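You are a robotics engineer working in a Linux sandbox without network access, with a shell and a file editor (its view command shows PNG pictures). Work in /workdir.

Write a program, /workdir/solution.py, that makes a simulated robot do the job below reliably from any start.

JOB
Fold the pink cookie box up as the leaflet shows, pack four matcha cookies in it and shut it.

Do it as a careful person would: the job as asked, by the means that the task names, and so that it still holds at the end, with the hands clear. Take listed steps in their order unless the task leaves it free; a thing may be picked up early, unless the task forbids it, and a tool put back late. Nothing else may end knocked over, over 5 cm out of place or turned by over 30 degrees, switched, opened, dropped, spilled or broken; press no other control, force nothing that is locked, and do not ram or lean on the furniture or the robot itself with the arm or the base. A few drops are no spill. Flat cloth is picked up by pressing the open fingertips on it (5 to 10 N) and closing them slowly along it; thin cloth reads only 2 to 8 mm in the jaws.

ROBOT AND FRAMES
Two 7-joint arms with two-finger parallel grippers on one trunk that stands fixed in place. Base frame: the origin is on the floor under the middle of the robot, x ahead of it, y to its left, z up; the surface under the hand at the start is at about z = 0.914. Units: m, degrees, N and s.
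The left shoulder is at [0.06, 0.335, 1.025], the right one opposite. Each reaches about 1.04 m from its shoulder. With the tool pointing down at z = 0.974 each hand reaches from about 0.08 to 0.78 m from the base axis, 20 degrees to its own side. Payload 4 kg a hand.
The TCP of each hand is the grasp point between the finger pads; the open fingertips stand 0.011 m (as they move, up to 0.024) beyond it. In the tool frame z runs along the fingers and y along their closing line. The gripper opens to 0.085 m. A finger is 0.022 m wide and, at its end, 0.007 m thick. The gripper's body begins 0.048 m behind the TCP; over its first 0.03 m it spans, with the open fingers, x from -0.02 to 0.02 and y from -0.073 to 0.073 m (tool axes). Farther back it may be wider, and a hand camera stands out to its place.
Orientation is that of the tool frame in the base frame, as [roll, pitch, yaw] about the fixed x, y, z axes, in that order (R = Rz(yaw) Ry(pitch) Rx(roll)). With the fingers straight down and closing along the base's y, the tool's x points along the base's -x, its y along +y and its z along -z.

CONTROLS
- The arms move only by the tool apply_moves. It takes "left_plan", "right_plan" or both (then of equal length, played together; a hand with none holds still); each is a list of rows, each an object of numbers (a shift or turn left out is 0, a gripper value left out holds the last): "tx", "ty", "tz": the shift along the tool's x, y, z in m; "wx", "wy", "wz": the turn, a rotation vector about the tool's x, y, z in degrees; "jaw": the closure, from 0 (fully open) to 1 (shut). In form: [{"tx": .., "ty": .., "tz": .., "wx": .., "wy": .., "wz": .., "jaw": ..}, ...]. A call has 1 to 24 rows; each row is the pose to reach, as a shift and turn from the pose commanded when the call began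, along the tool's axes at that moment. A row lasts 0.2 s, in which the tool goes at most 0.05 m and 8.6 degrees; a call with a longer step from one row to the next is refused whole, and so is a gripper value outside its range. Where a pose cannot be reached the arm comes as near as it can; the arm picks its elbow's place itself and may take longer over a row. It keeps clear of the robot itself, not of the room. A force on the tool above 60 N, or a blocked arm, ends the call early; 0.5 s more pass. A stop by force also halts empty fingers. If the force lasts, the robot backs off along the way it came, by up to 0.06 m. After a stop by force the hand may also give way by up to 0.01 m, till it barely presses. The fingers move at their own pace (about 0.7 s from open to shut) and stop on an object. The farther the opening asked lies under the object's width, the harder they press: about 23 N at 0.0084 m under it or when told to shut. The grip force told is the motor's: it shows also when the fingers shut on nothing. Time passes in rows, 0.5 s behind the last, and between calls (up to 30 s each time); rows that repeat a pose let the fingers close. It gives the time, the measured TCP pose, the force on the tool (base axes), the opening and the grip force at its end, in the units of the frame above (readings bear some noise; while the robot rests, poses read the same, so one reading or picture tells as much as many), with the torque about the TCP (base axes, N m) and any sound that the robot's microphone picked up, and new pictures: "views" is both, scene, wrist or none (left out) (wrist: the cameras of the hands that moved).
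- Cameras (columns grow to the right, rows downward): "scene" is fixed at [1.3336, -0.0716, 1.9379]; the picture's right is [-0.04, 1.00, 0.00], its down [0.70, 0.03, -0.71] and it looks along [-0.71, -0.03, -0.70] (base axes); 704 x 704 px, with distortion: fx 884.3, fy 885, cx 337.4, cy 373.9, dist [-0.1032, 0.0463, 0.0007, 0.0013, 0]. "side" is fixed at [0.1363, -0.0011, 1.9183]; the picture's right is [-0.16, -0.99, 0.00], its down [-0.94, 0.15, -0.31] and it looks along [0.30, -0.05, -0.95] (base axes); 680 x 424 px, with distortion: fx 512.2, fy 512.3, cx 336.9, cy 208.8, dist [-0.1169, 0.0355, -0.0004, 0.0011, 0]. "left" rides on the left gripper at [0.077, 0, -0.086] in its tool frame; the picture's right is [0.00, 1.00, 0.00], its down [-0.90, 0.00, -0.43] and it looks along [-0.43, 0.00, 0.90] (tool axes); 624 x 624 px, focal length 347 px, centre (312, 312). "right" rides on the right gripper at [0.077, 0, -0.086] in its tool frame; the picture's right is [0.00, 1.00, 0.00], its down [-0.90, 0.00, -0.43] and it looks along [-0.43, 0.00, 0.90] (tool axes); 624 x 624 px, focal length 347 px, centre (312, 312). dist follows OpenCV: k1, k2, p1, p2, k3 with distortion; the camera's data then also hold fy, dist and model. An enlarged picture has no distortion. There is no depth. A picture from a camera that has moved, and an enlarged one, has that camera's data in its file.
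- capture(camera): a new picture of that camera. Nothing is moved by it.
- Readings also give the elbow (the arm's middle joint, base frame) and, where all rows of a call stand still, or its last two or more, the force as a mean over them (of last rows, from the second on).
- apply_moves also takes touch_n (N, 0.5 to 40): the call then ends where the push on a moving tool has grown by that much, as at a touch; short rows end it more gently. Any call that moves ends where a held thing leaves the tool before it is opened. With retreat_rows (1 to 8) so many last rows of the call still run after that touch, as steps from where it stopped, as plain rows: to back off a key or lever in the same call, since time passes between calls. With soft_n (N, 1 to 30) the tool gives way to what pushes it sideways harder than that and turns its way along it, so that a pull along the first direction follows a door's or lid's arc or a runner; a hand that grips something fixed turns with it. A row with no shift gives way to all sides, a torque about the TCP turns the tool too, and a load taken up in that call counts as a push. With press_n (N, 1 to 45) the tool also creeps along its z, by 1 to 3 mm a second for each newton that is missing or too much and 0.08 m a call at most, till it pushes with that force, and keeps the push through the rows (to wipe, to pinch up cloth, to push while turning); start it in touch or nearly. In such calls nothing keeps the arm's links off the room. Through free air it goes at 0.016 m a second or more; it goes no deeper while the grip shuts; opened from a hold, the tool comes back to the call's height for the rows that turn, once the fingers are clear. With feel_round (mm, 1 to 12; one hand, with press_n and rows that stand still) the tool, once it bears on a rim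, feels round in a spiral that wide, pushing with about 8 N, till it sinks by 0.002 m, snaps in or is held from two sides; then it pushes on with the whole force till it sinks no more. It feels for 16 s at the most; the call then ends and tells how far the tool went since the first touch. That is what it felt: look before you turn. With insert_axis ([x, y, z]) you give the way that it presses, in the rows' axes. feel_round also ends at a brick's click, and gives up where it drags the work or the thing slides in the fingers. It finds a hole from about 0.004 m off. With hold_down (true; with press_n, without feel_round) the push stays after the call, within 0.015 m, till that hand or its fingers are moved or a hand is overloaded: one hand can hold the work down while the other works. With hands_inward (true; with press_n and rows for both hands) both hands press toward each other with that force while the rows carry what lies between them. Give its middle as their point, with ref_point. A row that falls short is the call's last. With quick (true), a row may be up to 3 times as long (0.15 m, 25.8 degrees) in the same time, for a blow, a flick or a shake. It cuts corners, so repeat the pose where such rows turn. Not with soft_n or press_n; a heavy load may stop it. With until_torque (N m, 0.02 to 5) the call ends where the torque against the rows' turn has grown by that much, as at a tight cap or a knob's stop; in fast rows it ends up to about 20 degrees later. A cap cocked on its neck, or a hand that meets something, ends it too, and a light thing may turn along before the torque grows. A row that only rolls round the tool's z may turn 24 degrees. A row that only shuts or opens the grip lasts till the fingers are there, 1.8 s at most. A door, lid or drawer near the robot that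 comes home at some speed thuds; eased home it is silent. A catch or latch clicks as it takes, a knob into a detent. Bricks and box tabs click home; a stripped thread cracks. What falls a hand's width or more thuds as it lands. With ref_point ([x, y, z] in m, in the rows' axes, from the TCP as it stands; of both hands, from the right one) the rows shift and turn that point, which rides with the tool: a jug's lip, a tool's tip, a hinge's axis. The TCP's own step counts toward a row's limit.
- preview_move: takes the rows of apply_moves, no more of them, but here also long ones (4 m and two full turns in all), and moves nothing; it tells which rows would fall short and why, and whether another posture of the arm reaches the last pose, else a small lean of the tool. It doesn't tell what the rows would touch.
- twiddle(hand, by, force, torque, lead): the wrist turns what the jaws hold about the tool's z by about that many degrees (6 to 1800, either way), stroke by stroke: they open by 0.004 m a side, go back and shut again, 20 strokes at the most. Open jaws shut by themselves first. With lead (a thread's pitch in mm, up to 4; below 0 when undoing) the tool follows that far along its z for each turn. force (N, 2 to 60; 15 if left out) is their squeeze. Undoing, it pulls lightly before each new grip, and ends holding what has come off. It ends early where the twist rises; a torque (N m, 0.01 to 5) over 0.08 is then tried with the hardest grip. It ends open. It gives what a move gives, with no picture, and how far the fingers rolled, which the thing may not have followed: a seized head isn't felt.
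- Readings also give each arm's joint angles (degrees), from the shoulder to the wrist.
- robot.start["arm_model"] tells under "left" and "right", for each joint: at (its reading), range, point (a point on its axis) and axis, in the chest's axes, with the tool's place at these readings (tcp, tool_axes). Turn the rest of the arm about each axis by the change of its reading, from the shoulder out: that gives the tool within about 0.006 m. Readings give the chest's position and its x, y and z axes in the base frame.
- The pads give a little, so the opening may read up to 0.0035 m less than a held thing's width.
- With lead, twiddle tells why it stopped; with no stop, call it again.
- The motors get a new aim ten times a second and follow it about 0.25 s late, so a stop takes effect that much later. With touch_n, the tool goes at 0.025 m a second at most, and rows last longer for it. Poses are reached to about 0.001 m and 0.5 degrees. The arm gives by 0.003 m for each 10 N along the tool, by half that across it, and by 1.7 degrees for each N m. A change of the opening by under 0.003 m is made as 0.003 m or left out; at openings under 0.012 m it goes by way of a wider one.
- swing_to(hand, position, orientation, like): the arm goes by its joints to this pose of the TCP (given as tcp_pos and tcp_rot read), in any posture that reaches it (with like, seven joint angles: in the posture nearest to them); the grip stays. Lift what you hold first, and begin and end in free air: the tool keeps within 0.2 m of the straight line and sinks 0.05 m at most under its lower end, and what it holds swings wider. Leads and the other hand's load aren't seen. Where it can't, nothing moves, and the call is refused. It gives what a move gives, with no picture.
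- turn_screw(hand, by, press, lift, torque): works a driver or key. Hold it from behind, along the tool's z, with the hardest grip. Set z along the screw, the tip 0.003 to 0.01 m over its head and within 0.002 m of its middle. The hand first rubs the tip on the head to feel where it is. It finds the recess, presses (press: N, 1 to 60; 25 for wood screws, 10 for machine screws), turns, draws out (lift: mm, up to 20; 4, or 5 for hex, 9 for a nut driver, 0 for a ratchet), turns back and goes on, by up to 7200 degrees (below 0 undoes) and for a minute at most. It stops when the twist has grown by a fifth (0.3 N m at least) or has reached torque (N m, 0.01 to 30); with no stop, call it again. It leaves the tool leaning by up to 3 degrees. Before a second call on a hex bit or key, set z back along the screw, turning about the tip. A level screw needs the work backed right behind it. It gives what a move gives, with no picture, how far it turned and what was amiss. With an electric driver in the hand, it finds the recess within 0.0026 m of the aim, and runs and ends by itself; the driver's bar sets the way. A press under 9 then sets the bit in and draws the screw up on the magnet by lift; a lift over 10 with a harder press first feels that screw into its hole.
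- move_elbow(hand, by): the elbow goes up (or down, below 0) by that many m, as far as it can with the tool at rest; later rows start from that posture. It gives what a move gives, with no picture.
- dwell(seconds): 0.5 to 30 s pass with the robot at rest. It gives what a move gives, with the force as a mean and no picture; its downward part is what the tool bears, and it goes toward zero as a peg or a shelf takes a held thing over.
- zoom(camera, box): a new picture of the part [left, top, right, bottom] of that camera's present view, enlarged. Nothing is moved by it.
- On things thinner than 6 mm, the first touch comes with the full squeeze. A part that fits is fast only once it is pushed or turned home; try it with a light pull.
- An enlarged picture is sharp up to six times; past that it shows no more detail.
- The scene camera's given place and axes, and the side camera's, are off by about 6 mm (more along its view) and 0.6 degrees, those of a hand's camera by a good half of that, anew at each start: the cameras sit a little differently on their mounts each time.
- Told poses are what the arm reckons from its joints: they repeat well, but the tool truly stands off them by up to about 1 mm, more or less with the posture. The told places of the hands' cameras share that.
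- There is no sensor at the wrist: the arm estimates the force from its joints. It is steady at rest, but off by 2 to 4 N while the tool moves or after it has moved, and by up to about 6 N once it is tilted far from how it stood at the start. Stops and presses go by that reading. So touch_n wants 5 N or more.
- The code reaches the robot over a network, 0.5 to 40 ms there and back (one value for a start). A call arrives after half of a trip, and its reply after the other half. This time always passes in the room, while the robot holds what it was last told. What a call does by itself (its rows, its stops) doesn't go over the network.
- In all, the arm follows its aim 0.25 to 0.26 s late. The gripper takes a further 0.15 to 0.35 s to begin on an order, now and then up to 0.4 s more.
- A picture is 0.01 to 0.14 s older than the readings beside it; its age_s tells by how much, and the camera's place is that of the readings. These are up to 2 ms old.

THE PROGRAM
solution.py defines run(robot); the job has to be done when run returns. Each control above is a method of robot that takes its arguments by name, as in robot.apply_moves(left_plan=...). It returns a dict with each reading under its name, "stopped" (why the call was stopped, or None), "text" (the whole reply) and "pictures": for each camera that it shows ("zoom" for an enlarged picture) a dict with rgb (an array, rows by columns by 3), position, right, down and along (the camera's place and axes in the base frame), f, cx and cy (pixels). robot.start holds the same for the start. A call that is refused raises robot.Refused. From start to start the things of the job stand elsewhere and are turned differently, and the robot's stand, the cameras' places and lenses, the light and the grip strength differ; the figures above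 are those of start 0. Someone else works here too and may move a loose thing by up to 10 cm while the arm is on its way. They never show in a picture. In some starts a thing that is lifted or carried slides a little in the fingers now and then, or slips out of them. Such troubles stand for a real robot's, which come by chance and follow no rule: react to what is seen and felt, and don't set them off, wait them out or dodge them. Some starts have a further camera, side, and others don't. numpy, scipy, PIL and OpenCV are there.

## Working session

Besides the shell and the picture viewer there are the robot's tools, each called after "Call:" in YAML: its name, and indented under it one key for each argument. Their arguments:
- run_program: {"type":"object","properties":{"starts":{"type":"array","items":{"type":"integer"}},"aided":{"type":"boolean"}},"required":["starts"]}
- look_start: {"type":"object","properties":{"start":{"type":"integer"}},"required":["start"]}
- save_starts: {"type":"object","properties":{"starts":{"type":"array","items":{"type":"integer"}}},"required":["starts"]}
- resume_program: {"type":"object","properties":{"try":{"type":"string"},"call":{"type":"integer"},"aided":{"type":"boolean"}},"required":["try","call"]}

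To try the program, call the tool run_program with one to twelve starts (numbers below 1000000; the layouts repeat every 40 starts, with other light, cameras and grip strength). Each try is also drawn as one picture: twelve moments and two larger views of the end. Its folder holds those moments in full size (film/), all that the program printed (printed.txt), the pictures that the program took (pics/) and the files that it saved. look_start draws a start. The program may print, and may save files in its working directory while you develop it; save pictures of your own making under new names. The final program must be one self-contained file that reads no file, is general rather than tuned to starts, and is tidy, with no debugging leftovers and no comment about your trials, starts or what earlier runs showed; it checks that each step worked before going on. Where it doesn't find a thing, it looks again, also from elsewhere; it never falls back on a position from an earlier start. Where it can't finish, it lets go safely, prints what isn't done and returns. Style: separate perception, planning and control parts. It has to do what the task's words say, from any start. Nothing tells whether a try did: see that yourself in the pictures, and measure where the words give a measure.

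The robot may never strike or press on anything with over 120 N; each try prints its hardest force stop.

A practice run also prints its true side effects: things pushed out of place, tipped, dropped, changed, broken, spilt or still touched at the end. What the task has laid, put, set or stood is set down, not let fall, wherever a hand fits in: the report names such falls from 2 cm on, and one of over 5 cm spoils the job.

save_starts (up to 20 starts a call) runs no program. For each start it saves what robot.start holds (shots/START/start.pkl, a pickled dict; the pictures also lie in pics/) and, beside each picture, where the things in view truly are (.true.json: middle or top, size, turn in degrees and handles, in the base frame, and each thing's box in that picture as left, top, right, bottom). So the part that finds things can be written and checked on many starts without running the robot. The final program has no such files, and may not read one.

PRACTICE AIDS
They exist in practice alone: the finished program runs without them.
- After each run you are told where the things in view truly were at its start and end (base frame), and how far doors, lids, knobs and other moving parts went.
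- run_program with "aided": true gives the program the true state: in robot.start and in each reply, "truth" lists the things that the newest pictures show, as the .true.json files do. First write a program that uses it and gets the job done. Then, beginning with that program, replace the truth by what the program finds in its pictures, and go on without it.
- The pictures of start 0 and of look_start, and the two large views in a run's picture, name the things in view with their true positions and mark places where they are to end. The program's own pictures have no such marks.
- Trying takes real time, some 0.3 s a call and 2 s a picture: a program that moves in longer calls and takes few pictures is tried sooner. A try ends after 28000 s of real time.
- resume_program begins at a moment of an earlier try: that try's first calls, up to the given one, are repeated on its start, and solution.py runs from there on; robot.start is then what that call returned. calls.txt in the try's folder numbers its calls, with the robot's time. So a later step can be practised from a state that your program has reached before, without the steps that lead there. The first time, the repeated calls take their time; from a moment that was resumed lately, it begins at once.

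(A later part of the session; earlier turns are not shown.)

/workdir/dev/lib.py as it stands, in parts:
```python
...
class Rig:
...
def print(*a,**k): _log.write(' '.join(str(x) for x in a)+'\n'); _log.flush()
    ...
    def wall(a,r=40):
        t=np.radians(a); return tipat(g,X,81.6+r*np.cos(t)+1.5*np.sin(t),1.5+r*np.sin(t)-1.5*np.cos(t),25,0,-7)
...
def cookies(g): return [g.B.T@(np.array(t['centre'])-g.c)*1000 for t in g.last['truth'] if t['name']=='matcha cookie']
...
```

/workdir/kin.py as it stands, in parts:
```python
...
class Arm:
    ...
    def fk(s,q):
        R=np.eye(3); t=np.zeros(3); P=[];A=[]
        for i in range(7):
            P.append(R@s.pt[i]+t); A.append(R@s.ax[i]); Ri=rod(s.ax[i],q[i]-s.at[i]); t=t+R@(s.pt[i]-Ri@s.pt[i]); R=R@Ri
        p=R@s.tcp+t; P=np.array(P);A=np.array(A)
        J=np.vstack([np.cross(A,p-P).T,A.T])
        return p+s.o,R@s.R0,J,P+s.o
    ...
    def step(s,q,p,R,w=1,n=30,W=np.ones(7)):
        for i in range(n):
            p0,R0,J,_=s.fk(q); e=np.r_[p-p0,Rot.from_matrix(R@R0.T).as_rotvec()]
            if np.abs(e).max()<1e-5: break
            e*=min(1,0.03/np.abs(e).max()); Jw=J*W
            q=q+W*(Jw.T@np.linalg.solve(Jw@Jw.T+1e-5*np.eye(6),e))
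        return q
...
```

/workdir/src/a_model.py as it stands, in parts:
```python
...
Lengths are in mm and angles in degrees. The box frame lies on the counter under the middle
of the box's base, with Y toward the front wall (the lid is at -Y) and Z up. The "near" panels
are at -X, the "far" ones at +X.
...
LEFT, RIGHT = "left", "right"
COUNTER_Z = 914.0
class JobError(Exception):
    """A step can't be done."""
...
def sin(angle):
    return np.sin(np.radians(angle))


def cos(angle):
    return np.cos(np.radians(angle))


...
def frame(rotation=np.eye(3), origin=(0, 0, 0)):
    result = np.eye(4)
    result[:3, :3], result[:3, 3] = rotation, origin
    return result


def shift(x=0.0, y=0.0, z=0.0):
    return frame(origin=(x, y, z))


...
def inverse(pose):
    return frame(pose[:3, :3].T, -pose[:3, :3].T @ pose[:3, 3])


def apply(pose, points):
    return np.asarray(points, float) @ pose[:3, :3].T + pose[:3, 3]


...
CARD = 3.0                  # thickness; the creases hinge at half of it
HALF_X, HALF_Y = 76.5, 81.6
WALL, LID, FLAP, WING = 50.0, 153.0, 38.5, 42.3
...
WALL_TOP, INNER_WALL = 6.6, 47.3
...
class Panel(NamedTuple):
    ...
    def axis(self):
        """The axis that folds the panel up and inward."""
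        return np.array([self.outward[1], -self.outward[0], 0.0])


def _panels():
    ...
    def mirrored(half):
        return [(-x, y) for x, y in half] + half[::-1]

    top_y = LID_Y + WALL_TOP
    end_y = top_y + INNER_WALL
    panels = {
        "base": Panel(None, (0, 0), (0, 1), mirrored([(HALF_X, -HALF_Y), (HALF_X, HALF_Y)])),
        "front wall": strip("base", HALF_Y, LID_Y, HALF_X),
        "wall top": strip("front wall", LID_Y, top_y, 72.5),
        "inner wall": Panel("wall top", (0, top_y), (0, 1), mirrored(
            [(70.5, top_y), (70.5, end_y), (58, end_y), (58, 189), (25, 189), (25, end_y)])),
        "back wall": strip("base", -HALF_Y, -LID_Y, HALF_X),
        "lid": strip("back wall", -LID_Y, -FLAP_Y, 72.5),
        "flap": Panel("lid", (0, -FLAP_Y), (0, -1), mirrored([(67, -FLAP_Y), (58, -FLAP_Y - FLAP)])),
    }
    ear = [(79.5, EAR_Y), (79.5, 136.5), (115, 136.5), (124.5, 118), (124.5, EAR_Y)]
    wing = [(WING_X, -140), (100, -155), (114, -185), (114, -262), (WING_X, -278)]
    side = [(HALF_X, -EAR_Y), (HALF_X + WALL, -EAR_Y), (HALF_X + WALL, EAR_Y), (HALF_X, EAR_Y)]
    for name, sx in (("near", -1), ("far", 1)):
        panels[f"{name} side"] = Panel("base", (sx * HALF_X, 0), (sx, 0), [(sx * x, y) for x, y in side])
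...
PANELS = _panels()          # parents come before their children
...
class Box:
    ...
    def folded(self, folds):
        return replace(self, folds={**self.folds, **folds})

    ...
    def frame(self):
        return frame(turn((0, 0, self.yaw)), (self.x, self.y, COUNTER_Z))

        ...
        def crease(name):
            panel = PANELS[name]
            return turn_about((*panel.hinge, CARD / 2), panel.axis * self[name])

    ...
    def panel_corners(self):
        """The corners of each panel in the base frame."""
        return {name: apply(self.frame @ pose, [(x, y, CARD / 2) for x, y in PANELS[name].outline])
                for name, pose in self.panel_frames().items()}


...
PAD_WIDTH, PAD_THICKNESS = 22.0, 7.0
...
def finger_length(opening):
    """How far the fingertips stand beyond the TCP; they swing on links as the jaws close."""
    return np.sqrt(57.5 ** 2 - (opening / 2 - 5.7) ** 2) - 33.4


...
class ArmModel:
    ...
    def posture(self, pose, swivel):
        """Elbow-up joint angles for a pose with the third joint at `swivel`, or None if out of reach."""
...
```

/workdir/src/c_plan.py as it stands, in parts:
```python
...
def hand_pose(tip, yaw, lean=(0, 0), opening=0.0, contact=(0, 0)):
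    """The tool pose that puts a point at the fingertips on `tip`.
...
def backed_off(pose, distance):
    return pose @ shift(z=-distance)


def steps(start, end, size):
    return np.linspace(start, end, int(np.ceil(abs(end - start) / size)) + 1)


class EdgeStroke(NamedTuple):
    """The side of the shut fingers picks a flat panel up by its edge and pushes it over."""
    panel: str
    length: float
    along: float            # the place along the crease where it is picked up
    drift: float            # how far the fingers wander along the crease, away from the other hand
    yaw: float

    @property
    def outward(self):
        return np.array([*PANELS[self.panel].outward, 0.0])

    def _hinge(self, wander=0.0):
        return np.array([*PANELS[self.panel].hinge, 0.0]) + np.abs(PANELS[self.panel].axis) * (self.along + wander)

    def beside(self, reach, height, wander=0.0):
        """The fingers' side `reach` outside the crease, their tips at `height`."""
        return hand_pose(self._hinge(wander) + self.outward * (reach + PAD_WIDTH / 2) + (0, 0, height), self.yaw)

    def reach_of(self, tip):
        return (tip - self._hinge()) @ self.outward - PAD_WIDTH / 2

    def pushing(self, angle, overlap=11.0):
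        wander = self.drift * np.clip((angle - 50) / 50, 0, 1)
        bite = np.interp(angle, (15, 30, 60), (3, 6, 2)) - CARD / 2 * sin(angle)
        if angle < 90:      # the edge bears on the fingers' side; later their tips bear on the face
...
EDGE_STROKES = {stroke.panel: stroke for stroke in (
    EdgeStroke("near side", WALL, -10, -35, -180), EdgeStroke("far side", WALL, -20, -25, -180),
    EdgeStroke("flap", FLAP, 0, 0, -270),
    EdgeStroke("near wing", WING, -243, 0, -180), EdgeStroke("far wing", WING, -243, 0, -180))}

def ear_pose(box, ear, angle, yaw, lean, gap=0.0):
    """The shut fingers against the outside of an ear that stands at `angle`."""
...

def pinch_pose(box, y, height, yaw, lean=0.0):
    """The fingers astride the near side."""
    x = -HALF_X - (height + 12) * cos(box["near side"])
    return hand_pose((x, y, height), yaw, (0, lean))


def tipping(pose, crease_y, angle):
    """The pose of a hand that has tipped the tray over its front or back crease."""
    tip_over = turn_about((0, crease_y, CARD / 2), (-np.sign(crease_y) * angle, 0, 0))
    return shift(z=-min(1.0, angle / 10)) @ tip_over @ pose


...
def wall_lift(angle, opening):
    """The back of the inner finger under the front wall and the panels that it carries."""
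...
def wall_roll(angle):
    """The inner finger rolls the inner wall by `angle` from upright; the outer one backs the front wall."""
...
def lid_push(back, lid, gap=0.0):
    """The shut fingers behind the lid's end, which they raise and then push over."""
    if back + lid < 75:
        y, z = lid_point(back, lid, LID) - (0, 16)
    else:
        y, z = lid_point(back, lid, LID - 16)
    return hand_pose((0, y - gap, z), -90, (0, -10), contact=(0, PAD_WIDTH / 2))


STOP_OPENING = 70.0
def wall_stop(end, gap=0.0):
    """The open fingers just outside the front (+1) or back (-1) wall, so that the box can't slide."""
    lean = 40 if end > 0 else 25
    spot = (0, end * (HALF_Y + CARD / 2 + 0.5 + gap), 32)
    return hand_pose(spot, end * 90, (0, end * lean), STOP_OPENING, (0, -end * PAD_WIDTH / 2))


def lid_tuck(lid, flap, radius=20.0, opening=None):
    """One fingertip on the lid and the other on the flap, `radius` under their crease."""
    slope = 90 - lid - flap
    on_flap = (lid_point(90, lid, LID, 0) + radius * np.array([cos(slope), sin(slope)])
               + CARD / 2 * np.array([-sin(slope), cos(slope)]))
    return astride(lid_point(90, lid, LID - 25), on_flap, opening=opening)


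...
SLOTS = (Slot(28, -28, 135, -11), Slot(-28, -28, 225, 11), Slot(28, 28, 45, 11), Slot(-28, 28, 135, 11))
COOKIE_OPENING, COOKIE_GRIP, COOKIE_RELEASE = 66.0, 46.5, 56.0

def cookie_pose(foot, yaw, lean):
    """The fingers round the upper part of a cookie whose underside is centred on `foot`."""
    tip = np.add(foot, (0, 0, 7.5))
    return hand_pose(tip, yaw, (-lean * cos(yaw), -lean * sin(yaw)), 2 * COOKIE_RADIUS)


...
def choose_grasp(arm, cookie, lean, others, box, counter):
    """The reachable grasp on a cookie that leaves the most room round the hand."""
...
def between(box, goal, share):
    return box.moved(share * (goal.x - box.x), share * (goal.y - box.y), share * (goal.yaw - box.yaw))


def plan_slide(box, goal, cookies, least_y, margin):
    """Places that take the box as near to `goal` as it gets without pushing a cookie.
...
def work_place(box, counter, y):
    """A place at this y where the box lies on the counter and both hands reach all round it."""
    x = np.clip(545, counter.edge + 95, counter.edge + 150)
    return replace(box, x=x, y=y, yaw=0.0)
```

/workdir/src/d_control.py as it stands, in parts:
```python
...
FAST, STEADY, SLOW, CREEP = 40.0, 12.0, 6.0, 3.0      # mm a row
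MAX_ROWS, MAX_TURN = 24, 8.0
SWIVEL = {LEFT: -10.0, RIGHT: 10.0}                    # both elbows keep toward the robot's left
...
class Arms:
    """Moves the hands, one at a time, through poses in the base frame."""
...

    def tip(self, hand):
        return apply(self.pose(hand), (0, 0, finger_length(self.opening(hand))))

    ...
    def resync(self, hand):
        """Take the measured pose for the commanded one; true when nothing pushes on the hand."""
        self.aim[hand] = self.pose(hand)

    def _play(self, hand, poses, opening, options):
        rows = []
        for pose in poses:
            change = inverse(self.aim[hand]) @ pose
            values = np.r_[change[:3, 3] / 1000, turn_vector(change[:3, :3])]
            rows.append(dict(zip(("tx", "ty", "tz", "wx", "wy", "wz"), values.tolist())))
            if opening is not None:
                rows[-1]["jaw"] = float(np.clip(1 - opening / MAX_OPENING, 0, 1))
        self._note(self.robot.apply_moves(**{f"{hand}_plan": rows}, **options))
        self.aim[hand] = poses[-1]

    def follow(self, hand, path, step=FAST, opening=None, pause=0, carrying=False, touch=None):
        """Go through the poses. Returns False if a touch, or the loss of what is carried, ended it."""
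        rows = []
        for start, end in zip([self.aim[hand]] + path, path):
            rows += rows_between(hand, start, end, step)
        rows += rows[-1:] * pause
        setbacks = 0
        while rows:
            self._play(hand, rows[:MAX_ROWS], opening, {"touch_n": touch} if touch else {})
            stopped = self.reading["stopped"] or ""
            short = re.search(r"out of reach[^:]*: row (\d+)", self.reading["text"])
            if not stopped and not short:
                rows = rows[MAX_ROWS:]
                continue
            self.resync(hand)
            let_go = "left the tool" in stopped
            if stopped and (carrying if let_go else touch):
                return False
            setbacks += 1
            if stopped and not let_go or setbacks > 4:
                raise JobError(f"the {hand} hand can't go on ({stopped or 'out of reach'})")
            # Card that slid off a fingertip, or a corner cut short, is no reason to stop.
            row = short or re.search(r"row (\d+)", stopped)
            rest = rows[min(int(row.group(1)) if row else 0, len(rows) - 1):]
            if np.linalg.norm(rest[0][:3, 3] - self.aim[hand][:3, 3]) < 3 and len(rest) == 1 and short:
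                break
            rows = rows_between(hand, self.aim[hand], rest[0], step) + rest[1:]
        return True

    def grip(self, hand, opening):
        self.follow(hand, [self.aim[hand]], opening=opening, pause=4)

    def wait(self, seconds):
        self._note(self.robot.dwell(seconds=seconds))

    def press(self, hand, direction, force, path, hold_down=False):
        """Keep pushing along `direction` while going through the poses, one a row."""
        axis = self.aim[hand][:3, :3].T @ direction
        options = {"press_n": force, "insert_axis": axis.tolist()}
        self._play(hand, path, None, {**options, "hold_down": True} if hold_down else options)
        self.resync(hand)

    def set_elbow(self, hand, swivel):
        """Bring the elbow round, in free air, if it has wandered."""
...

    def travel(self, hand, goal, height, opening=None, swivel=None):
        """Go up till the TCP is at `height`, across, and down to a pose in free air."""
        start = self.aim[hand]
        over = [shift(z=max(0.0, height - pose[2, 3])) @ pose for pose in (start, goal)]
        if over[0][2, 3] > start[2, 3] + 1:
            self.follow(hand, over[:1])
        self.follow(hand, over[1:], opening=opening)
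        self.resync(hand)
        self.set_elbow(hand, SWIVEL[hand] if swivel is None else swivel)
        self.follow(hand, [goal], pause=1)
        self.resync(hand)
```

```bash
cd /workdir
python3 - <<'E'
import re
p='src/c_plan.py'; s=open(p).read()
s=s.replace('''def steps(start, end, size):
    return np.linspace(start, end, int(np.ceil(abs(end - start) / size)) + 1)
''','''def steps(start, end, size):
    return np.linspace(start, end, int(np.ceil(abs(end - start) / size)) + 1)


def easiest(arm, box, paths):
    """The first of the paths that the arm reaches with a bent elbow, else the last."""
    for path in paths:
        if all(arm.reaches(box.frame @ pose) for pose in path[::4] + path[-1:]):
            break
    return path


def within_reach(arm, pose):
    """A pose in the base frame, drawn level toward the shoulder as far as need be."""
    toward = arm.points[0, :2] - pose[:2, 3]
    for share in np.arange(0, 0.5, 0.03):
        nearer = shift(*toward * share) @ pose
        if arm.reaches(nearer):
            break
    return nearer


PARKED = {LEFT: hand_pose((330, 430, COUNTER_Z + 170), 90), RIGHT: hand_pose((230, -350, COUNTER_Z + 110), -90)}

# Views of the flat blank, as a place beside its middle, a height and a yaw. They differ in yaw and
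# height, so that they tell where each camera sits on its hand.
SURVEY = {RIGHT: ((-30, -170, 220, -90), (-60, -60, 130, -180), (-30, 0, 220, -270)),
          LEFT: ((0, 170, 220, 90), (-60, 60, 130, 180), (40, 190, 220, 10))}
''')
s=s.replace('''def pinch_pose(box, y, height, yaw, lean=0.0):
    """The fingers astride the near side."""
    x = -HALF_X - (height + 12) * cos(box["near side"])
    return hand_pose((x, y, height), yaw, (0, lean))
''','''PINCH_OPENING = 35.0


def pinch_pose(y, height, yaw, lean=0.0):
    """The fingers astride the near side."""
    return hand_pose((-HALF_X - 0.5, y, height), yaw, (0, lean))
''')
s=s.replace("return hand_pose((0, y - gap, z), -90, (0, -10)","return hand_pose((0, y - gap, z), -270, (0, -10)")
s=s.replace('''    lean = 40 if end > 0 else 25
    spot = (0, end * (HALF_Y + CARD / 2 + 0.5 + gap), 32)
    return hand_pose(spot, end * 90, (0, end * lean), STOP_OPENING, (0, -end * PAD_WIDTH / 2))''','''    spot = (0, end * (HALF_Y + CARD / 2 + 0.5 + gap), 32)
    return hand_pose(spot, 90, (0, 40 if end > 0 else -25), STOP_OPENING, (0, -end * PAD_WIDTH / 2))''')
s=s.replace("66.0, 46.5, 56.0","66.0, 47.0, 56.0")
open(p,'w').write(s)
p='src/a_model.py'; s=open(p).read()
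s+='''
    def reaches(self, pose):
        """Whether the pose can be taken with the elbow still bent."""
        angles = self.posture(pose, 0)
        return angles is not None and angles[3] > 25
'''
open(p,'w').write(s)
p='src/d_control.py'; s=open(p).read()
s=s.replace('''    def follow(self, hand, path, step=FAST, opening=None, pause=0, carrying=False, touch=None):
        """Go through the poses. Returns False if a touch, or the loss of what is carried, ended it."""''','''    def follow(self, hand, path, step=FAST, opening=None, pause=0, holding=None):
        """Go through the poses. Returns False if a held thing, `holding` wide, is lost on the way."""''')
s=s.replace('''            self._play(hand, rows[:MAX_ROWS], opening, {"touch_n": touch} if touch else {})
''','''            self._play(hand, rows[:MAX_ROWS], opening)
            if holding and not self.holds(hand, holding):
                self.resync(hand)
                return False
''')
s=s.replace('''            let_go = "left the tool" in stopped
            if stopped and (carrying if let_go else touch):
                return False
            setbacks += 1
            if stopped and not let_go or setbacks > 4:''','''            setbacks += 1
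            if stopped and "left the tool" not in stopped or setbacks > 4:''')
s=s.replace("def _play(self, hand, poses, opening, options):","def _play(self, hand, poses, opening=None, **options):")
s=s.replace('''        options = {"press_n": force, "insert_axis": axis.tolist()}
        self._play(hand, path, None, {**options, "hold_down": True} if hold_down else options)''','''        self._play(hand, path, press_n=force, insert_axis=axis.tolist(), hold_down=hold_down)''')
s=s.replace('''    def tip(self, hand):''','''    def holds(self, hand, width):
        return -1.7 < self.opening(hand) - width < 3

    def tip(self, hand):''')
s=s[:s.index("    def travel(")]+'''    def rise(self, hand, height, step=FAST):
        """Go straight up till the TCP is at `height`."""
        if height > self.aim[hand][2, 3] + 1:
            self.follow(hand, [shift(z=height - self.aim[hand][2, 3]) @ self.aim[hand]], step)

    def travel(self, hand, goal, height, opening=None, swivel=None):
        """Go up till the TCP is at `height`, across, and down to a pose in free air."""
        self.rise(hand, height)
        over = shift(z=max(0.0, height - goal[2, 3])) @ goal
        self.follow(hand, [over, goal] if height > goal[2, 3] else [goal], opening=opening, pause=1)
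        self.resync(hand)
        self.set_elbow(hand, SWIVEL[hand] if swivel is None else swivel)
'''
open(p,'w').write(s)
E
cat > src/e_job.py <<'E'

# ======================================================================================
# The job
# ======================================================================================

TRIES = 3
HOLD_FORCE, EDGE_FORCE = 30.0, 13.0
SPRING_BACK = 0.57          # the share of a fold that stays once it has been held for a while
CARD_READING, COOKIE_READING = 2.8, 49.8


class Job:
    """Each step looks at the box, acts, looks again and is repeated if it fell short."""

    def __init__(self, robot):
        self.arms = Arms(robot)
        self.eyes = Eyes(self.arms)
        self.holder = None

    @property
    def box(self):
        return self.eyes.box

    def stages(self):
        return [("finding the box", self.survey),
                ("folding the sides", self.fold_sides),
                ("folding the ears", self.fold_ears),
                ("folding the front wall", self.fold_front_wall),
                ("folding the back wall", self.fold_back_wall),
                ("folding the flap and wings", self.fold_flap_and_wings),
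                ("packing the cookies", self.pack_cookies),
                ("shutting the lid", self.shut_lid)]

    # ---- Getting about and looking

    def go(self, hand, *poses, **options):
        """Go through poses in the box frame."""
        return self.arms.follow(hand, [self.box.frame @ pose for pose in poses], **options)

    def safe_height(self):
        top = max(corners[:, 2].max() for corners in self.box.panel_corners().values()) if self.box else 0
        return max(top + 55, COUNTER_Z + 125)

    def above(self, pose):
        pose = self.box.frame @ pose
        return shift(z=max(0.0, self.safe_height() - pose[2, 3])) @ pose

    def rise(self, hand):
        self.arms.rise(hand, self.safe_height())

    def park(self, hand):
        self.arms.travel(hand, PARKED[hand], self.safe_height(), opening=0)

    def look(self, hand, expected=None):
        """Find where the box is now; `expected` gives the folds that have just been changed."""
        expected = expected or {}
        self.eyes.box = self.box.folded(expected)
        views = [self.eyes.view(camera) for camera in ([hand, "scene"] if expected else [hand])]
        if self.eyes.track(views, list(expected)):
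            return
        views += [self.eyes.view(camera) for camera in self.eyes.cameras if camera != hand]
        if self.eyes.track(views, list(expected)):
            return
        higher = shift(z=self.safe_height() + 90 - self.arms.aim[hand][2, 3]) @ self.arms.aim[hand]
        self.arms.travel(hand, within_reach(self.arms.models[hand], higher), self.safe_height())
        if not self.eyes.track(views + [self.eyes.view(hand)], list(expected)):
            raise JobError("the box can't be made out")

    def approach(self, hand, pose, opening=0.0, swivel=None):
        """Hover over a pose in the box frame, and follow the box if it has been moved meanwhile."""
        for _ in range(TRIES + 1):
            self.arms.travel(hand, self.above(pose), self.safe_height(), opening, swivel)
            self.look(hand)
            if np.linalg.norm((self.above(pose) - self.arms.aim[hand])[:2, 3]) < 15:
                self.arms.follow(hand, [self.above(pose)])
                return
        raise JobError("the box doesn't stay put")

    def survey(self):
        """Find the blank, the cookies and the free part of the counter, and calibrate the cameras."""
        for _ in range(TRIES):
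            self.search()
            views = []
            for hand in (RIGHT, LEFT):
                for x, y, height, yaw in SURVEY[hand]:
                    pose = hand_pose((self.box.x + x, self.box.y + y, COUNTER_Z + height), yaw)
                    self.arms.travel(hand, within_reach(self.arms.models[hand], pose), self.safe_height(), opening=0)
                    views.append(self.eyes.view(hand))
                self.park(hand)
            views += [self.eyes.view(camera) for camera in self.eyes.cameras if camera not in (LEFT, RIGHT)]
            if self.eyes.calibrate(views):
                self.eyes.measure_counter(views)
                self.eyes.spot_cookies(views)
                return
        raise JobError("the views of the blank don't agree")

    def search(self):
        views = [self.eyes.view(camera) for camera in self.eyes.cameras]
        for hand, y, yaw in ((RIGHT, -250, -180), (LEFT, 150, 180), (None, 0, 0)):
            if self.eyes.find_blank(views):
                return
            if hand:
                self.arms.travel(hand, hand_pose((450, y, COUNTER_Z + 240), yaw), self.safe_height())
                views.append(self.eyes.view(hand))
                self.park(hand)
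        raise JobError("no flat pink blank is in sight")

    # ---- Holding and shifting the box

    def hold(self, hand, x, y, least_lean):
        """Pin the box to the counter with shut fingers; the wrist leans away from the other hand."""
        yaw, away = (0, 1) if hand == LEFT else (-180, -1)
        pose, = easiest(self.arms.models[hand], self.box,
                        ([hand_pose((x, y, 9), yaw, (0, away * lean))] for lean in steps(least_lean, 42, 5)))
        self.approach(hand, pose)
        self.go(hand, pose, step=STEADY)
        self.arms.press(hand, (0, 0, -1), HOLD_FORCE, [self.arms.aim[hand]] * 9, hold_down=True)
        if self.arms.tip(hand)[2] > COUNTER_Z + 11:
            raise JobError("the fingers don't come down on the card")
        self.let_go()
        self.holder = hand

    def let_go(self):
        """Lift the hand that pins the box, slowly at first, for the card follows it up."""
        hand, self.holder = self.holder, None
        if hand:
            self.arms.rise(hand, self.arms.aim[hand][2, 3] + (70 if self.box.tipped else 30), SLOW)
            self.rise(hand)
            self.arms.resync(hand)

    def pinch(self, hand, pose, swivel=None):
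        """Take the box by its near side."""
        for _ in range(TRIES):
            self.approach(hand, pose, PINCH_OPENING, swivel)
            self.go(hand, pose, step=STEADY)
            self.arms.grip(hand, 0)
            if self.arms.holds(hand, CARD_READING):
                return
            self.unpinch(hand)
        raise JobError("the fingers don't get hold of the side")

    def unpinch(self, hand):
        self.arms.grip(hand, PINCH_OPENING)
        self.arms.follow(hand, [backed_off(self.arms.aim[hand], 55)], step=STEADY)
        self.rise(hand)

    def slide(self, pose, route):
        """Draw the box, pinched with the right hand at `pose`, through the places of a route."""
        for place in route:
            path = [between(self.box, place, share).frame @ pose for share in np.linspace(0, 1, 7)[1:]]
            held = self.arms.follow(RIGHT, path, step=STEADY, holding=CARD_READING)
            self.eyes.box = carried(self.box, pose, self.arms.aim[RIGHT])
            if not held:
                return False
        return True

    def put_in_place(self):
        """Slide the box to where both hands can work on it, unless it lies there."""
        for _ in range(TRIES):
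            if lies_well(self.box, self.eyes.counter):
                return
            if self.holder:
                self.let_go()
            self.park(LEFT)
            pose = pinch_pose(-30, 14, -90)
            self.pinch(RIGHT, pose)
            goal = work_place(self.box, self.eyes.counter, max(self.box.y, -100))
            self.slide(pose, plan_slide(self.box, goal, self.eyes.cookies, self.box.y - 60, margin=8))
            self.unpinch(RIGHT)
            self.look(RIGHT)

    def tip_tray(self, hand, pose, crease_y, angle, seconds):
        """Tip the pinched tray over a crease and back; the counter bends the panel beyond that crease."""
        path = [tipping(pose, crease_y, a) for a in steps(0, angle, 5)]
        if self.go(hand, *path[1:], step=STEADY, holding=CARD_READING):
            self.arms.wait(seconds)
            self.go(hand, *path[-2::-1], step=STEADY, holding=CARD_READING)
        self.unpinch(hand)

    # ---- Folding

    def pick_up_edge(self, stroke):
        """Press on the cut edge of a flat panel and let friction take it up, so that it stays ajar."""
        length, inward = stroke.length, -self.box.frame[:3, :3] @ stroke.outward
        for _ in range(TRIES):
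            self.go(RIGHT, stroke.beside(length + 7, -1), stroke.beside(length - 2, -1), step=CREEP)
            rows = [shift(z=height) @ self.arms.aim[RIGHT] for height in np.r_[[0] * 5, np.linspace(0, 0.56 * length, 9)]]
            self.arms.press(RIGHT, inward, EDGE_FORCE, rows)
            reach = stroke.reach_of(apply(inverse(self.box.frame), self.arms.tip(RIGHT)))
            self.go(RIGHT, stroke.beside(length + 13, 0.6 * length), step=2 * STEADY)
            self.arms.resync(RIGHT)
            self.go(RIGHT, stroke.beside(length + 7, 3), step=STEADY)
            if reach > 0.6 * length:
                return

    def fold_by_edge(self, panel, push_to, least, seconds):
        """Fold a panel well past its place, so that it springs back to `least` or more."""
        stroke = EDGE_STROKES[panel]
        for attempt in range(TRIES):
            angle = self.box[panel]
            start = stroke.beside(stroke.length * cos(angle) + 7, max(5.0, stroke.length * sin(angle) - 11))
            self.approach(RIGHT, start)
            self.go(RIGHT, start, step=2 * STEADY, pause=1)
            self.arms.resync(RIGHT)
            if angle < 12:
                self.pick_up_edge(stroke)
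            elif attempt:
                push_to = min(172.0, push_to + (least + 3 - angle) / SPRING_BACK * (angle > least / 2))
            rest = push_to * SPRING_BACK
            self.go(RIGHT, *[stroke.pushing(a) for a in steps(max(14.0, angle), push_to, 8)], step=8)
            self.arms.wait(seconds)
            self.go(RIGHT, *[stroke.pushing(a, 8) for a in steps(push_to, rest - 30, 5)[1:]], step=SLOW)
            self.rise(RIGHT)
            self.look(RIGHT, {panel: rest, **{ear: -11 for ear in PANELS if PANELS[ear].parent == panel}})
            if self.box[panel] >= least:
                return
        raise JobError(f"the {panel} doesn't stay folded")

    def fold_sides(self):
        self.hold(LEFT, 10, 35, 20)
        self.fold_by_edge("near side", 156, 78, 15)
        self.put_in_place()
        if not self.holder:
            self.park(RIGHT)
            self.hold(LEFT, -10, 35, 20)
        self.fold_by_edge("far side", 156, 78, 15)

    def fold_ear(self, hand, ear, push_to):
        yaw, away = (0, 1) if hand == LEFT else (-180, -1)
        for _ in range(TRIES):
            angles = steps(self.box[ear] - 6, push_to, 9)
            start, *path = easiest(self.arms.models[hand], self.box, (
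                [ear_pose(self.box, ear, angles[0], yaw, (0, away * lean), gap=7)]
                + [ear_pose(self.box, ear, angle, yaw, (0, away * lean)) for angle in angles] for lean in (0, 10, 20, 30)))
            self.approach(hand, start)
            self.go(hand, start, step=2 * STEADY)
            self.go(hand, *path, step=STEADY)
            self.arms.wait(5)
            self.go(hand, *[pose for pose, angle in zip(path, angles) if angle > 62][::-1], step=STEADY)
            self.rise(hand)
            self.look(hand, {ear: push_to * SPRING_BACK})
            if self.box[ear] >= 76:
                return
            push_to = min(168, push_to + 8)
        raise JobError(f"the {ear} doesn't stay folded")

    def fold_ears(self):
        for ear in ("far back ear", "near back ear"):
            self.fold_ear(RIGHT, ear, 160)
        self.hold(RIGHT, 0, -40, 20)
        for ear in ("far front ear", "near front ear"):
            self.fold_ear(LEFT, ear, 150)

    def crease_front_wall(self):
        """Tip the tray forward, which leaves the front wall high enough for a finger to get under it."""
        self.let_go()
        for _ in range(TRIES):
            self.put_in_place()
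            self.park(RIGHT)
            pose, = easiest(self.arms.models[LEFT], self.box, ([pinch_pose(-10, 14, 90, lean)] for lean in (0, 6, 12)))
            self.pinch(LEFT, pose)
            self.tip_tray(LEFT, pose, HALF_Y, 70, 2)
            self.look(LEFT, {"front wall": 32})
            if self.box["front wall"] > 22:
                return
        raise JobError("the front wall stays flat")

    def roll_front_wall(self):
        """Raise the front wall, roll its top and the inner wall over the ears and press the tabs in."""
        angle = self.box["front wall"] - 4
        start = shift(y=20) @ wall_lift(angle, 0)
        self.approach(LEFT, start)
        self.go(LEFT, start, step=2 * STEADY)
        self.go(LEFT, *[wall_lift(a, 0) for a in steps(angle, 88, 6)], step=STEADY)
        for opening in (18, 36, 55):
            self.go(LEFT, wall_lift(88, opening), opening=opening, pause=2)
        for angle in (30, 60, 90, 110, 130, 150, 160, 170, 180):
            way = wall_roll(angle)
            self.go(LEFT, way.pose, step=5, opening=way.opening, pause=2)
        self.arms.grip(LEFT, 0)
        self.arms.grip(LEFT, 30)
        self.rise(LEFT)
        self.look(LEFT, {"front wall": 89, "wall top": 81, "inner wall": 97})

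    def latch_front_wall(self):
        top = [hand_pose((0, HALF_Y - WALL_TOP / 2, height), 0, (0, 10)) for height in (62, 48)]
        self.arms.travel(LEFT, self.above(top[0]), self.safe_height(), opening=0)
        self.go(LEFT, top[0])
        self.go(LEFT, top[1], step=CREEP, pause=2)
        self.rise(LEFT)

    def fold_front_wall(self):
        self.crease_front_wall()
        self.arms.travel(LEFT, self.above(wall_lift(30, 0)), self.safe_height(), opening=0)
        self.hold(RIGHT, 0, -40, 20)
        self.arms.heard = ""
        for _ in range(TRIES):
            if self.box["front wall"] < 80:
                self.roll_front_wall()
            if self.box["front wall"] >= 80 and "click" not in self.arms.heard:
                self.latch_front_wall()
            if "click" in self.arms.heard:
                return
        if self.box["front wall"] < 80:
            raise JobError("the front wall doesn't lock")

    def fold_back_wall(self):
        """Tip the tray backward. It is first drawn away from the room's right side, to make room for the arm."""
        self.let_go()
        self.park(LEFT)
        pose = pinch_pose(15, 22, -90, 20)
        goal = work_place(self.box, self.eyes.counter, min(self.box.y + 100, 30))
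        for _ in range(TRIES):
            self.pinch(RIGHT, pose, swivel=30)
            if self.slide(pose, plan_slide(self.box, goal, self.eyes.cookies, self.box.y, margin=35)):
                self.tip_tray(RIGHT, pose, -HALF_Y, 88, 10)
            else:
                self.unpinch(RIGHT)
            self.look(RIGHT, {"back wall": 28})
            if self.box["back wall"] > 20:
                return
        raise JobError("the back wall stays flat")

    def fold_flap_and_wings(self):
        self.park(RIGHT)
        self.hold(LEFT, 0, -185, 27)
        self.eyes.box = replace(self.box, tipped=True)
        self.fold_by_edge("flap", 112, 48, 5)
        for wing in ("near wing", "far wing"):
            self.fold_by_edge(wing, 168, 88, 5)
        self.park(RIGHT)
        self.let_go()
        self.eyes.box = replace(self.box, tipped=False)
        self.look(LEFT, {"back wall": self.box["back wall"]})

    # ---- Packing

    def look_for_cookies(self, *cameras):
        self.eyes.spot_cookies([self.eyes.view(camera) for camera in cameras])

    def search_cookies(self):
        """Look over the counter from high up, on both sides of the box."""
        for y in (330, 130, -70):
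            pose = hand_pose((self.box.x - 30, self.box.y + y, COUNTER_Z + 240), 90)
            self.arms.travel(LEFT, within_reach(self.arms.models[LEFT], pose), self.safe_height())
            self.look_for_cookies(LEFT, "scene")
            if len(self.eyes.cookies) >= len(SLOTS):
                return

    def pick_cookie(self, cookie, lean):
        """Take the cookie seen at this place, going by a last look from just above it."""
        for _ in range(TRIES):
            others = [other for other in self.eyes.cookies if other is not cookie]
            grasp = choose_grasp(self.arms.models[LEFT], cookie, lean, others, self.box, self.eyes.counter)
            self.arms.travel(LEFT, shift(z=55) @ grasp, self.safe_height(), COOKIE_OPENING)
            self.look_for_cookies(LEFT)
            seen = min(self.eyes.cookies, key=lambda place: np.linalg.norm(place - cookie), default=None)
            if seen is None or np.linalg.norm(seen - cookie) > 40:
                return False
            if np.linalg.norm(seen - cookie) < 8:
                self.arms.follow(LEFT, [shift(*seen - cookie + (0, 0, z)) @ grasp for z in (25, 0)], step=STEADY)
                self.arms.grip(LEFT, COOKIE_GRIP)
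                self.eyes.forget_cookie(seen)
                return self.arms.holds(LEFT, COOKIE_READING)
            cookie = seen
        return False

    def place_cookie(self, slot):
        def pose(height):
            return cookie_pose((slot.x, slot.y, CARD + height), slot.yaw, slot.lean)

        over = self.box.frame @ pose(WALL + 10)
        lifted = shift(z=over[2, 3] - self.arms.aim[LEFT][2, 3]) @ self.arms.aim[LEFT]
        if not self.arms.follow(LEFT, [lifted, over], step=30, pause=1, holding=COOKIE_READING):
            return
        self.look(LEFT)
        if self.go(LEFT, pose(WALL + 10), pose(3), step=STEADY, holding=COOKIE_READING):
            self.arms.grip(LEFT, COOKIE_RELEASE)

    def pack_cookies(self):
        self.look_for_cookies(LEFT, "scene")
        for _ in range(TRIES * len(SLOTS)):
            if len(self.eyes.cookies) < len(SLOTS):
                self.search_cookies()
            free, loose = sort_cookies(self.box, self.eyes.cookies)
            if not free:
                return
            if not loose:
                break
            if self.pick_cookie(loose[0], free[0].lean):
                self.place_cookie(free[0])
            else:
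                self.arms.grip(LEFT, COOKIE_RELEASE)
            self.rise(LEFT)
            self.look_for_cookies(LEFT, "scene")
        raise JobError("a cookie is missing from the box")

    # ---- Shutting

    def stop_box(self, hand, end, gap):
        """Set the open fingers against the front or back wall, from `gap` away."""
        self.approach(hand, wall_stop(end, gap), STOP_OPENING)
        self.go(hand, wall_stop(end, gap), step=2 * STEADY)
        self.go(hand, wall_stop(end), step=8)

    def crease_lid(self):
        """Raise the back wall by the lid and bend the lid over, against the left hand at the front wall."""
        back, lid = self.box["back wall"], self.box["lid"]
        self.stop_box(LEFT, 1, 10)
        self.approach(RIGHT, lid_push(back, lid, 35))
        self.go(RIGHT, lid_push(back, lid, 35), step=2 * STEADY)
        self.go(RIGHT, *[lid_push(a, lid + 4) for a in steps(back - 2, 90, 5)],
                *[lid_push(90, a) for a in steps(lid + 10, 77, 8)], step=STEADY)
        self.arms.wait(12)
        self.go(RIGHT, *[lid_push(90, a) for a in steps(77, 20, 10)], shift(y=-80) @ lid_push(90, 20), step=8)
        self.look(RIGHT, {"back wall": 64, "lid": 53})

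    def tuck_lid(self):
        """Bring the lid down with one finger while the other bends the flap in behind the front wall."""
        first = min(self.box["lid"], 55) - 14
        self.approach(LEFT, lid_tuck(first, 62, opening=STOP_OPENING).pose, STOP_OPENING)
        self.go(LEFT, *[lid_tuck(a, 62, opening=STOP_OPENING).pose for a in steps(first, 65, 4)], step=STEADY)
        for way in (lid_tuck(68, 50), lid_tuck(68, 80), lid_tuck(69, 108), lid_tuck(74, 110), lid_tuck(79, 106),
                    lid_tuck(83, 85, 12), lid_tuck(84, 60, 12, 50)):
            self.go(LEFT, way.pose, step=5, opening=way.opening, pause=2)
        self.arms.rise(LEFT, self.arms.aim[LEFT][2, 3] + 30, SLOW)
        self.rise(LEFT)
        self.look(LEFT, {"back wall": 87, "lid": 86, "flap": 90})

    def press_lid(self):
        self.go(LEFT, hand_pose((0, 50, 85), 0, (0, 10)), opening=0, pause=3)
        self.go(LEFT, hand_pose((0, 50, 51.5), 0, (0, 10)), step=SLOW)
        self.arms.wait(8)
        self.arms.rise(LEFT, self.safe_height(), STEADY)

    def shut_lid(self):
        for _ in range(TRIES):
            if self.box["lid"] < 40:
                self.crease_lid()
            else:
                self.stop_box(LEFT, 1, 10)
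            self.stop_box(RIGHT, -1, 42)
            self.go(LEFT, shift(y=25, z=25) @ wall_stop(1), shift(y=45, z=150) @ wall_stop(1))
            self.look(LEFT, {"back wall": 83, "lid": 48})
            self.tuck_lid()
            if self.box["lid"] > 78:
                self.press_lid()
            self.go(RIGHT, wall_stop(-1, 45), step=STEADY)
            self.park(RIGHT)
            self.arms.wait(3)
            self.look(LEFT, {"back wall": 88, "lid": 92})
            if is_shut(self.box):
                return
        raise JobError("the lid doesn't stay shut")

    # ---- Ending

    def clear_hands(self):
        """Let go of everything and take both hands away."""
        self.let_go()
        for hand in (LEFT, RIGHT):
            if self.arms.holds(hand, CARD_READING):
                self.unpinch(hand)
            self.park(hand)


def run(robot):
    job = Job(robot)
    stages = job.stages()
    for number, (_, stage) in enumerate(stages):
        try:
            stage()
        except (JobError, robot.Refused) as error:
            print(f"Stopped: {error}. Not done: {', '.join(name for name, _ in stages[number:])}.")
            break
    else:
        print("The box is folded, packed with four cookies and shut.")
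    try:
        job.clear_hands()
    except (JobError, robot.Refused) as error:
        print(f"The hands couldn't be taken clear: {error}.")
E
cat >> src/c_plan.py <<'E'


def lies_well(box, counter):
    goal = work_place(box, counter, box.y)
    return abs(box.yaw) < 8 and max(goal.x - 45, counter.edge + 88) < box.x < goal.x + 20


def carried(box, local, actual):
    """The box, moved along with a hand that holds it at the pose `local` in its frame."""
    pose = actual @ inverse(local)
    return replace(box, x=pose[0, 3], y=pose[1, 3], yaw=np.degrees(np.arctan2(pose[1, 0], pose[0, 0])))


def sort_cookies(box, cookies):
    """The free slots, and the cookies that are in none: the nearest to the box first."""
    free, loose = list(SLOTS), []
    for cookie in sorted(cookies, key=lambda place: np.hypot(place[0] - box.x, place[1] - box.y)):
        x, y, _ = apply(inverse(box.frame), cookie)
        taken = [slot for slot in free if np.hypot(x - slot.x, y - slot.y) < 12]
        if taken:
            free.remove(taken[0])
        else:
            loose.append(cookie)
    return free, loose


def is_shut(box):
    return box["back wall"] > 80 and box["back wall"] + box["lid"] > 175
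E
cat > src/b_perception.py <<'E'

# ======================================================================================
# Perception
# ======================================================================================

class Counter(NamedTuple):
    """The free strip of the counter, from its near edge to the things that stand at the back."""
    edge: float
    back: float

    def room_behind(self, points):
        """How far points stay in front of the leaflet, which leans away."""
        return self.back + 0.2 * (points[:, 2] - COUNTER_Z) - points[:, 0]


class Eyes:
    def __init__(self, arms):
        self.arms = arms
        self.cameras = list(arms.robot.start["pictures"])
        self.box = None
        self.counter = None
        self.cookies = []

    def forget_cookie(self, cookie):
        self.cookies = [other for other in self.cookies if other is not cookie]
E
```

```text
(no output)
```

```bash
cd /workdir; cat > dev/mock.py <<'E'
import sys,pickle,json,glob,numpy as np,copy
sys.path.insert(0,'/workdir')
from kin import Arm
from scipy.spatial.transform import Rotation as Rot
src=''.join(open(f).read() for f in sorted(glob.glob('/workdir/src/*.py')))
exec(src)
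EDGES=[300,450,450,350,350,350,350,300,350,250,450,300,250,350,400,400,400,300,300,350]
def layout(s):
    T=[]
    for f in glob.glob(f'/workdir/shots/{s}/pics/*.true.json'):
        for x in json.load(open(f))['things']:
            if not any(x['name']==t['name'] and np.allclose(x.get('centre',x.get('top')),t.get('centre',t.get('top')),atol=.003) for t in T): T.append(x)
    b=[t for t in T if t['name']=='pink cookie box'][0]
    return Box(b['centre'][0]*1000,b['centre'][1]*1000,b['yaw']%360-180),[np.array([*np.array(t['centre'][:2])*1000,914]) for t in T if 'matcha' in t['name']]
class Refused(Exception): pass
class Robot:
    Refused=Refused
    def __init__(s,n):
        s.start=pickle.load(open(f'/workdir/shots/{n}/start.pkl','rb')); s.n=n
        s.arm={h:Arm(s.start,h) for h in (LEFT,RIGHT)}; s.q={h:np.radians(s.start[h+'_joint angles']) for h in s.arm}
        s.cmd={h:s.arm[h].fk(s.q[h])[:2] for h in s.arm}; s.op={h:85. for h in s.arm}; s.t=0; s.stats={}; s.box0,s.cookies=layout(n); s.held=None; s.calls=0; s.swings=0
        s.start=dict(s.start,**s.read())
    def read(s,**k):
        r=dict(stopped=None,text='',time_s=s.t)
        for h in s.arm:
            p,R,_,_=s.arm[h].fk(s.q[h]); r[h+'_tcp_pos']=p; r[h+'_tcp_rot']=Rot.from_matrix(R).as_euler('xyz',degrees=True); r[h+'_joint angles']=np.degrees(s.q[h]); r[h+'_opening']=s.op[h]/1000; r[h+'_force']=np.zeros(3)
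        r.update(k); return r
    def where(s):
        f=sys._getframe(); names=[]
        while f:
            if isinstance(f.f_locals.get('self'),Job): names.append(f.f_code.co_name)
            f=f.f_back
        return '/'.join(n for n in names[::-1] if n not in('go',))
    def spheres(s,h):
        p,R,_,P=s.arm[h].fk(s.q[h]); p=p*1000;P=P*1000; o=s.op[h]/2; tl=finger_length(s.op[h]); S=[]
        for a,b in ((1,3),(3,5)): S+=[(*(P[a]+(P[b]-P[a])*t),52) for t in np.linspace(0,1,9)]
        loc=[(0,0,z,45) for z in np.linspace(-330,-95,8)]+[(x,y,-105,16) for x in (50,80) for y in (-12,12)]
        for sg in (-1,1): loc+=[(0,sg*(o+3),tl-8,9),(0,sg*(o+8),tl-25,12),(0,sg*(o+16),tl-50,18),(0,sg*45,-70,20)]
        S+=[(*(p+R@l[:3]),l[3]) for l in loc]
        return np.array(S)
    def check(s,h,err):
        A,B=s.spheres(h),s.spheres(LEFT if h==RIGHT else RIGHT); w=s.where()
        gap=(np.linalg.norm(A[:,None,:3]-B[None,:,:3],axis=2)-A[:,None,3]-B[None,:,3]).min()
        q=np.degrees(s.q[h]); lim=np.degrees(s.arm[h].lim); m=np.minimum(q-lim[:,0],lim[:,1]-q)
        back=EDGES[s.n]+370+0.3*(A[:,2]-914)-A[:,0]-A[:,3]
        vals={'arms':gap,'wall':(A[:,1]-A[:,3]).min()-(s.box0.y-470),'leaf':back[A[:,2]<914+380].min(),'j4':q[3],'reach':-err,'j6':m[5],'j7':m[6],'jo':m[[0,1,2,4]].min(),'floor':(A[:18+12,2]-A[:30,3]-914).min()}
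        for k,v in vals.items():
            if k not in s.stats or v<s.stats[k][0]: s.stats[k]=(v,h[0],w)
        if TRACE: s.trace.append((w,h,np.round(q).astype(int),vals))
    def apply_moves(s,left_plan=None,right_plan=None,**k):
        h,plan=(LEFT,left_plan) if left_plan else (RIGHT,right_plan); p0,R0=s.cmd[h]; s.calls+=1; assert len(plan)<=24
        prev=(p0,R0)
        for i,row in enumerate(plan):
            p=p0+R0@[row[a] for a in('tx','ty','tz')]; R=R0@Rot.from_rotvec([row[a] for a in('wx','wy','wz')],degrees=True).as_matrix()
            assert np.linalg.norm(p-prev[0])<=.05 and np.degrees(Rot.from_matrix(prev[1].T@R).magnitude())<=8.6,s.where(); prev=(p,R)
            s.q[h]=s.arm[h].step(s.q[h],p,R,n=12); s.t+=.2
            if i%3==0 or i==len(plan)-1: s.check(h,1000*np.linalg.norm(s.arm[h].fk(s.q[h])[0]-p))
        s.cmd[h]=prev; s.t+=.5; w=s.where(); heard=''
        if k.get('hold_down'): s.cmd[h]=(p-[0,0,.004],R); s.q[h]=s.arm[h].step(s.q[h],*s.cmd[h])
        if 'jaw' in row:
            o=85*(1-row['jaw'])
            if o<1 and w.endswith('pinch') and not w.endswith('unpinch'): o=2.8
            if abs(o-47)<.1 and 'pick_cookie' in w:
                o=49.6; s.held=int(np.argmin([np.linalg.norm(c[:2]-p[:2]*1000) for c in s.cookies]))
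            elif s.held is not None and o>50: s.cookies[s.held]=np.array([*(p+R[:,2]*.0195)[:2]*1000,917]); s.held=None
            s.op[h]=o
        if 'latch' in w: heard='click'
        return s.read(heard=heard)
    def dwell(s,seconds): s.t+=seconds; return s.read()
    def swing_to(s,hand,position,orientation,like):
        s.q[hand]=s.arm[hand].step(np.radians(like),np.array(position),Rot.from_euler('xyz',orientation,degrees=True).as_matrix()); s.t+=2; s.swings+=1; s.check(hand,0); return s.read()
class Eyes(Eyes):
    def __init__(s,arms):
        s.arms=arms; s.r=arms.robot; s.cameras=['scene','left','right','side']; s.box=None; s.cookies=[]; s.pics=0
    def view(s,c): s.pics+=1; return c
    def find_blank(s,v): s.box=s.r.box0; return True
    def calibrate(s,v): return True
    def measure_counter(s,v): s.counter=Counter(EDGES[s.r.n],EDGES[s.r.n]+370)
    def spot_cookies(s,v): s.cookies=[c.copy() for c in s.r.cookies]
    def track(s,v,unsure): return True
TRACE=len(sys.argv)==2
def one(n):
    r=Robot(n); r.trace=[]; job=Job(r); out=[]
    try:
        for name,st in job.stages():
            st(); out.append('(%d,%d,%d)'%(job.box.x,job.box.y,job.box.yaw))
        job.clear_hands()
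    except JobError as e: out.append('ERR %s %s'%(name,e))
    lim={'arms':8,'wall':30,'leaf':10,'j4':20,'reach':-1,'j6':5,'j7':10,'jo':10,'floor':15}
    txt='%d t=%.0f calls=%d pics=%d swings=%d %s'%(n,r.t,r.calls,job.eyes.pics,r.swings,' '.join(dict.fromkeys(out)))
    for k,v in r.stats.items():
        if v[0]<lim[k]: txt+='\n      %s %.0f %s %s'%(k,*v)
    if TRACE:
        last=None;acc={}
        for w,h,q,vals in r.trace+[(None,None,None,None)]:
            if (w,h)!=last and last:
                bad={k:round(v) for k,v in acc.items() if v<lim[k]+(10 if k!='reach' else 0)}
                if bad: txt+='\n%s %s %s %s'%(last[1][0],last[0],lq,bad)
                acc={}
            if w is None: break
            last=(w,h); lq=q
            for k,v in vals.items(): acc[k]=min(acc.get(k,1e9),v)
    return txt
if __name__=='__main__':
    from multiprocessing import Pool
    ns=[int(a) for a in sys.argv[1:]] or range(20)
    with Pool(2) as p:
        for t in p.imap(one,ns): print(t,flush=True)
E
export OMP_NUM_THREADS=1 OPENBLAS_NUM_THREADS=1; time python3 dev/mock.py 8
```

```text
multiprocessing.pool.RemoteTraceback: 
"""
Traceback (most recent call last):
  File "/workdir/dev/mock.py", line 86, in one
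    st(); out.append('(%d,%d,%d)'%(job.box.x,job.box.y,job.box.yaw))
    ~~^^
  File "<string>", line 1110, in pack_cookies
  File "<string>", line 1074, in pick_cookie
  File "<string>", line 498, in choose_grasp
  File "<string>", line 490, in room
ValueError: operands could not be broadcast together with shapes (8,2) (3,) 
"""

The above exception was the direct cause of the following exception:

Traceback (most recent call last):
  File "/workdir/dev/mock.py", line 108, in <module>
    for t in p.imap(one,ns): print(t,flush=True)
             ~~~~~~^^^^^^^^
ValueError: operands could not be broadcast together with shapes (8,2) (3,) 

real	0m3.277s
user	0m2.721s
sys	0m0.200s
```

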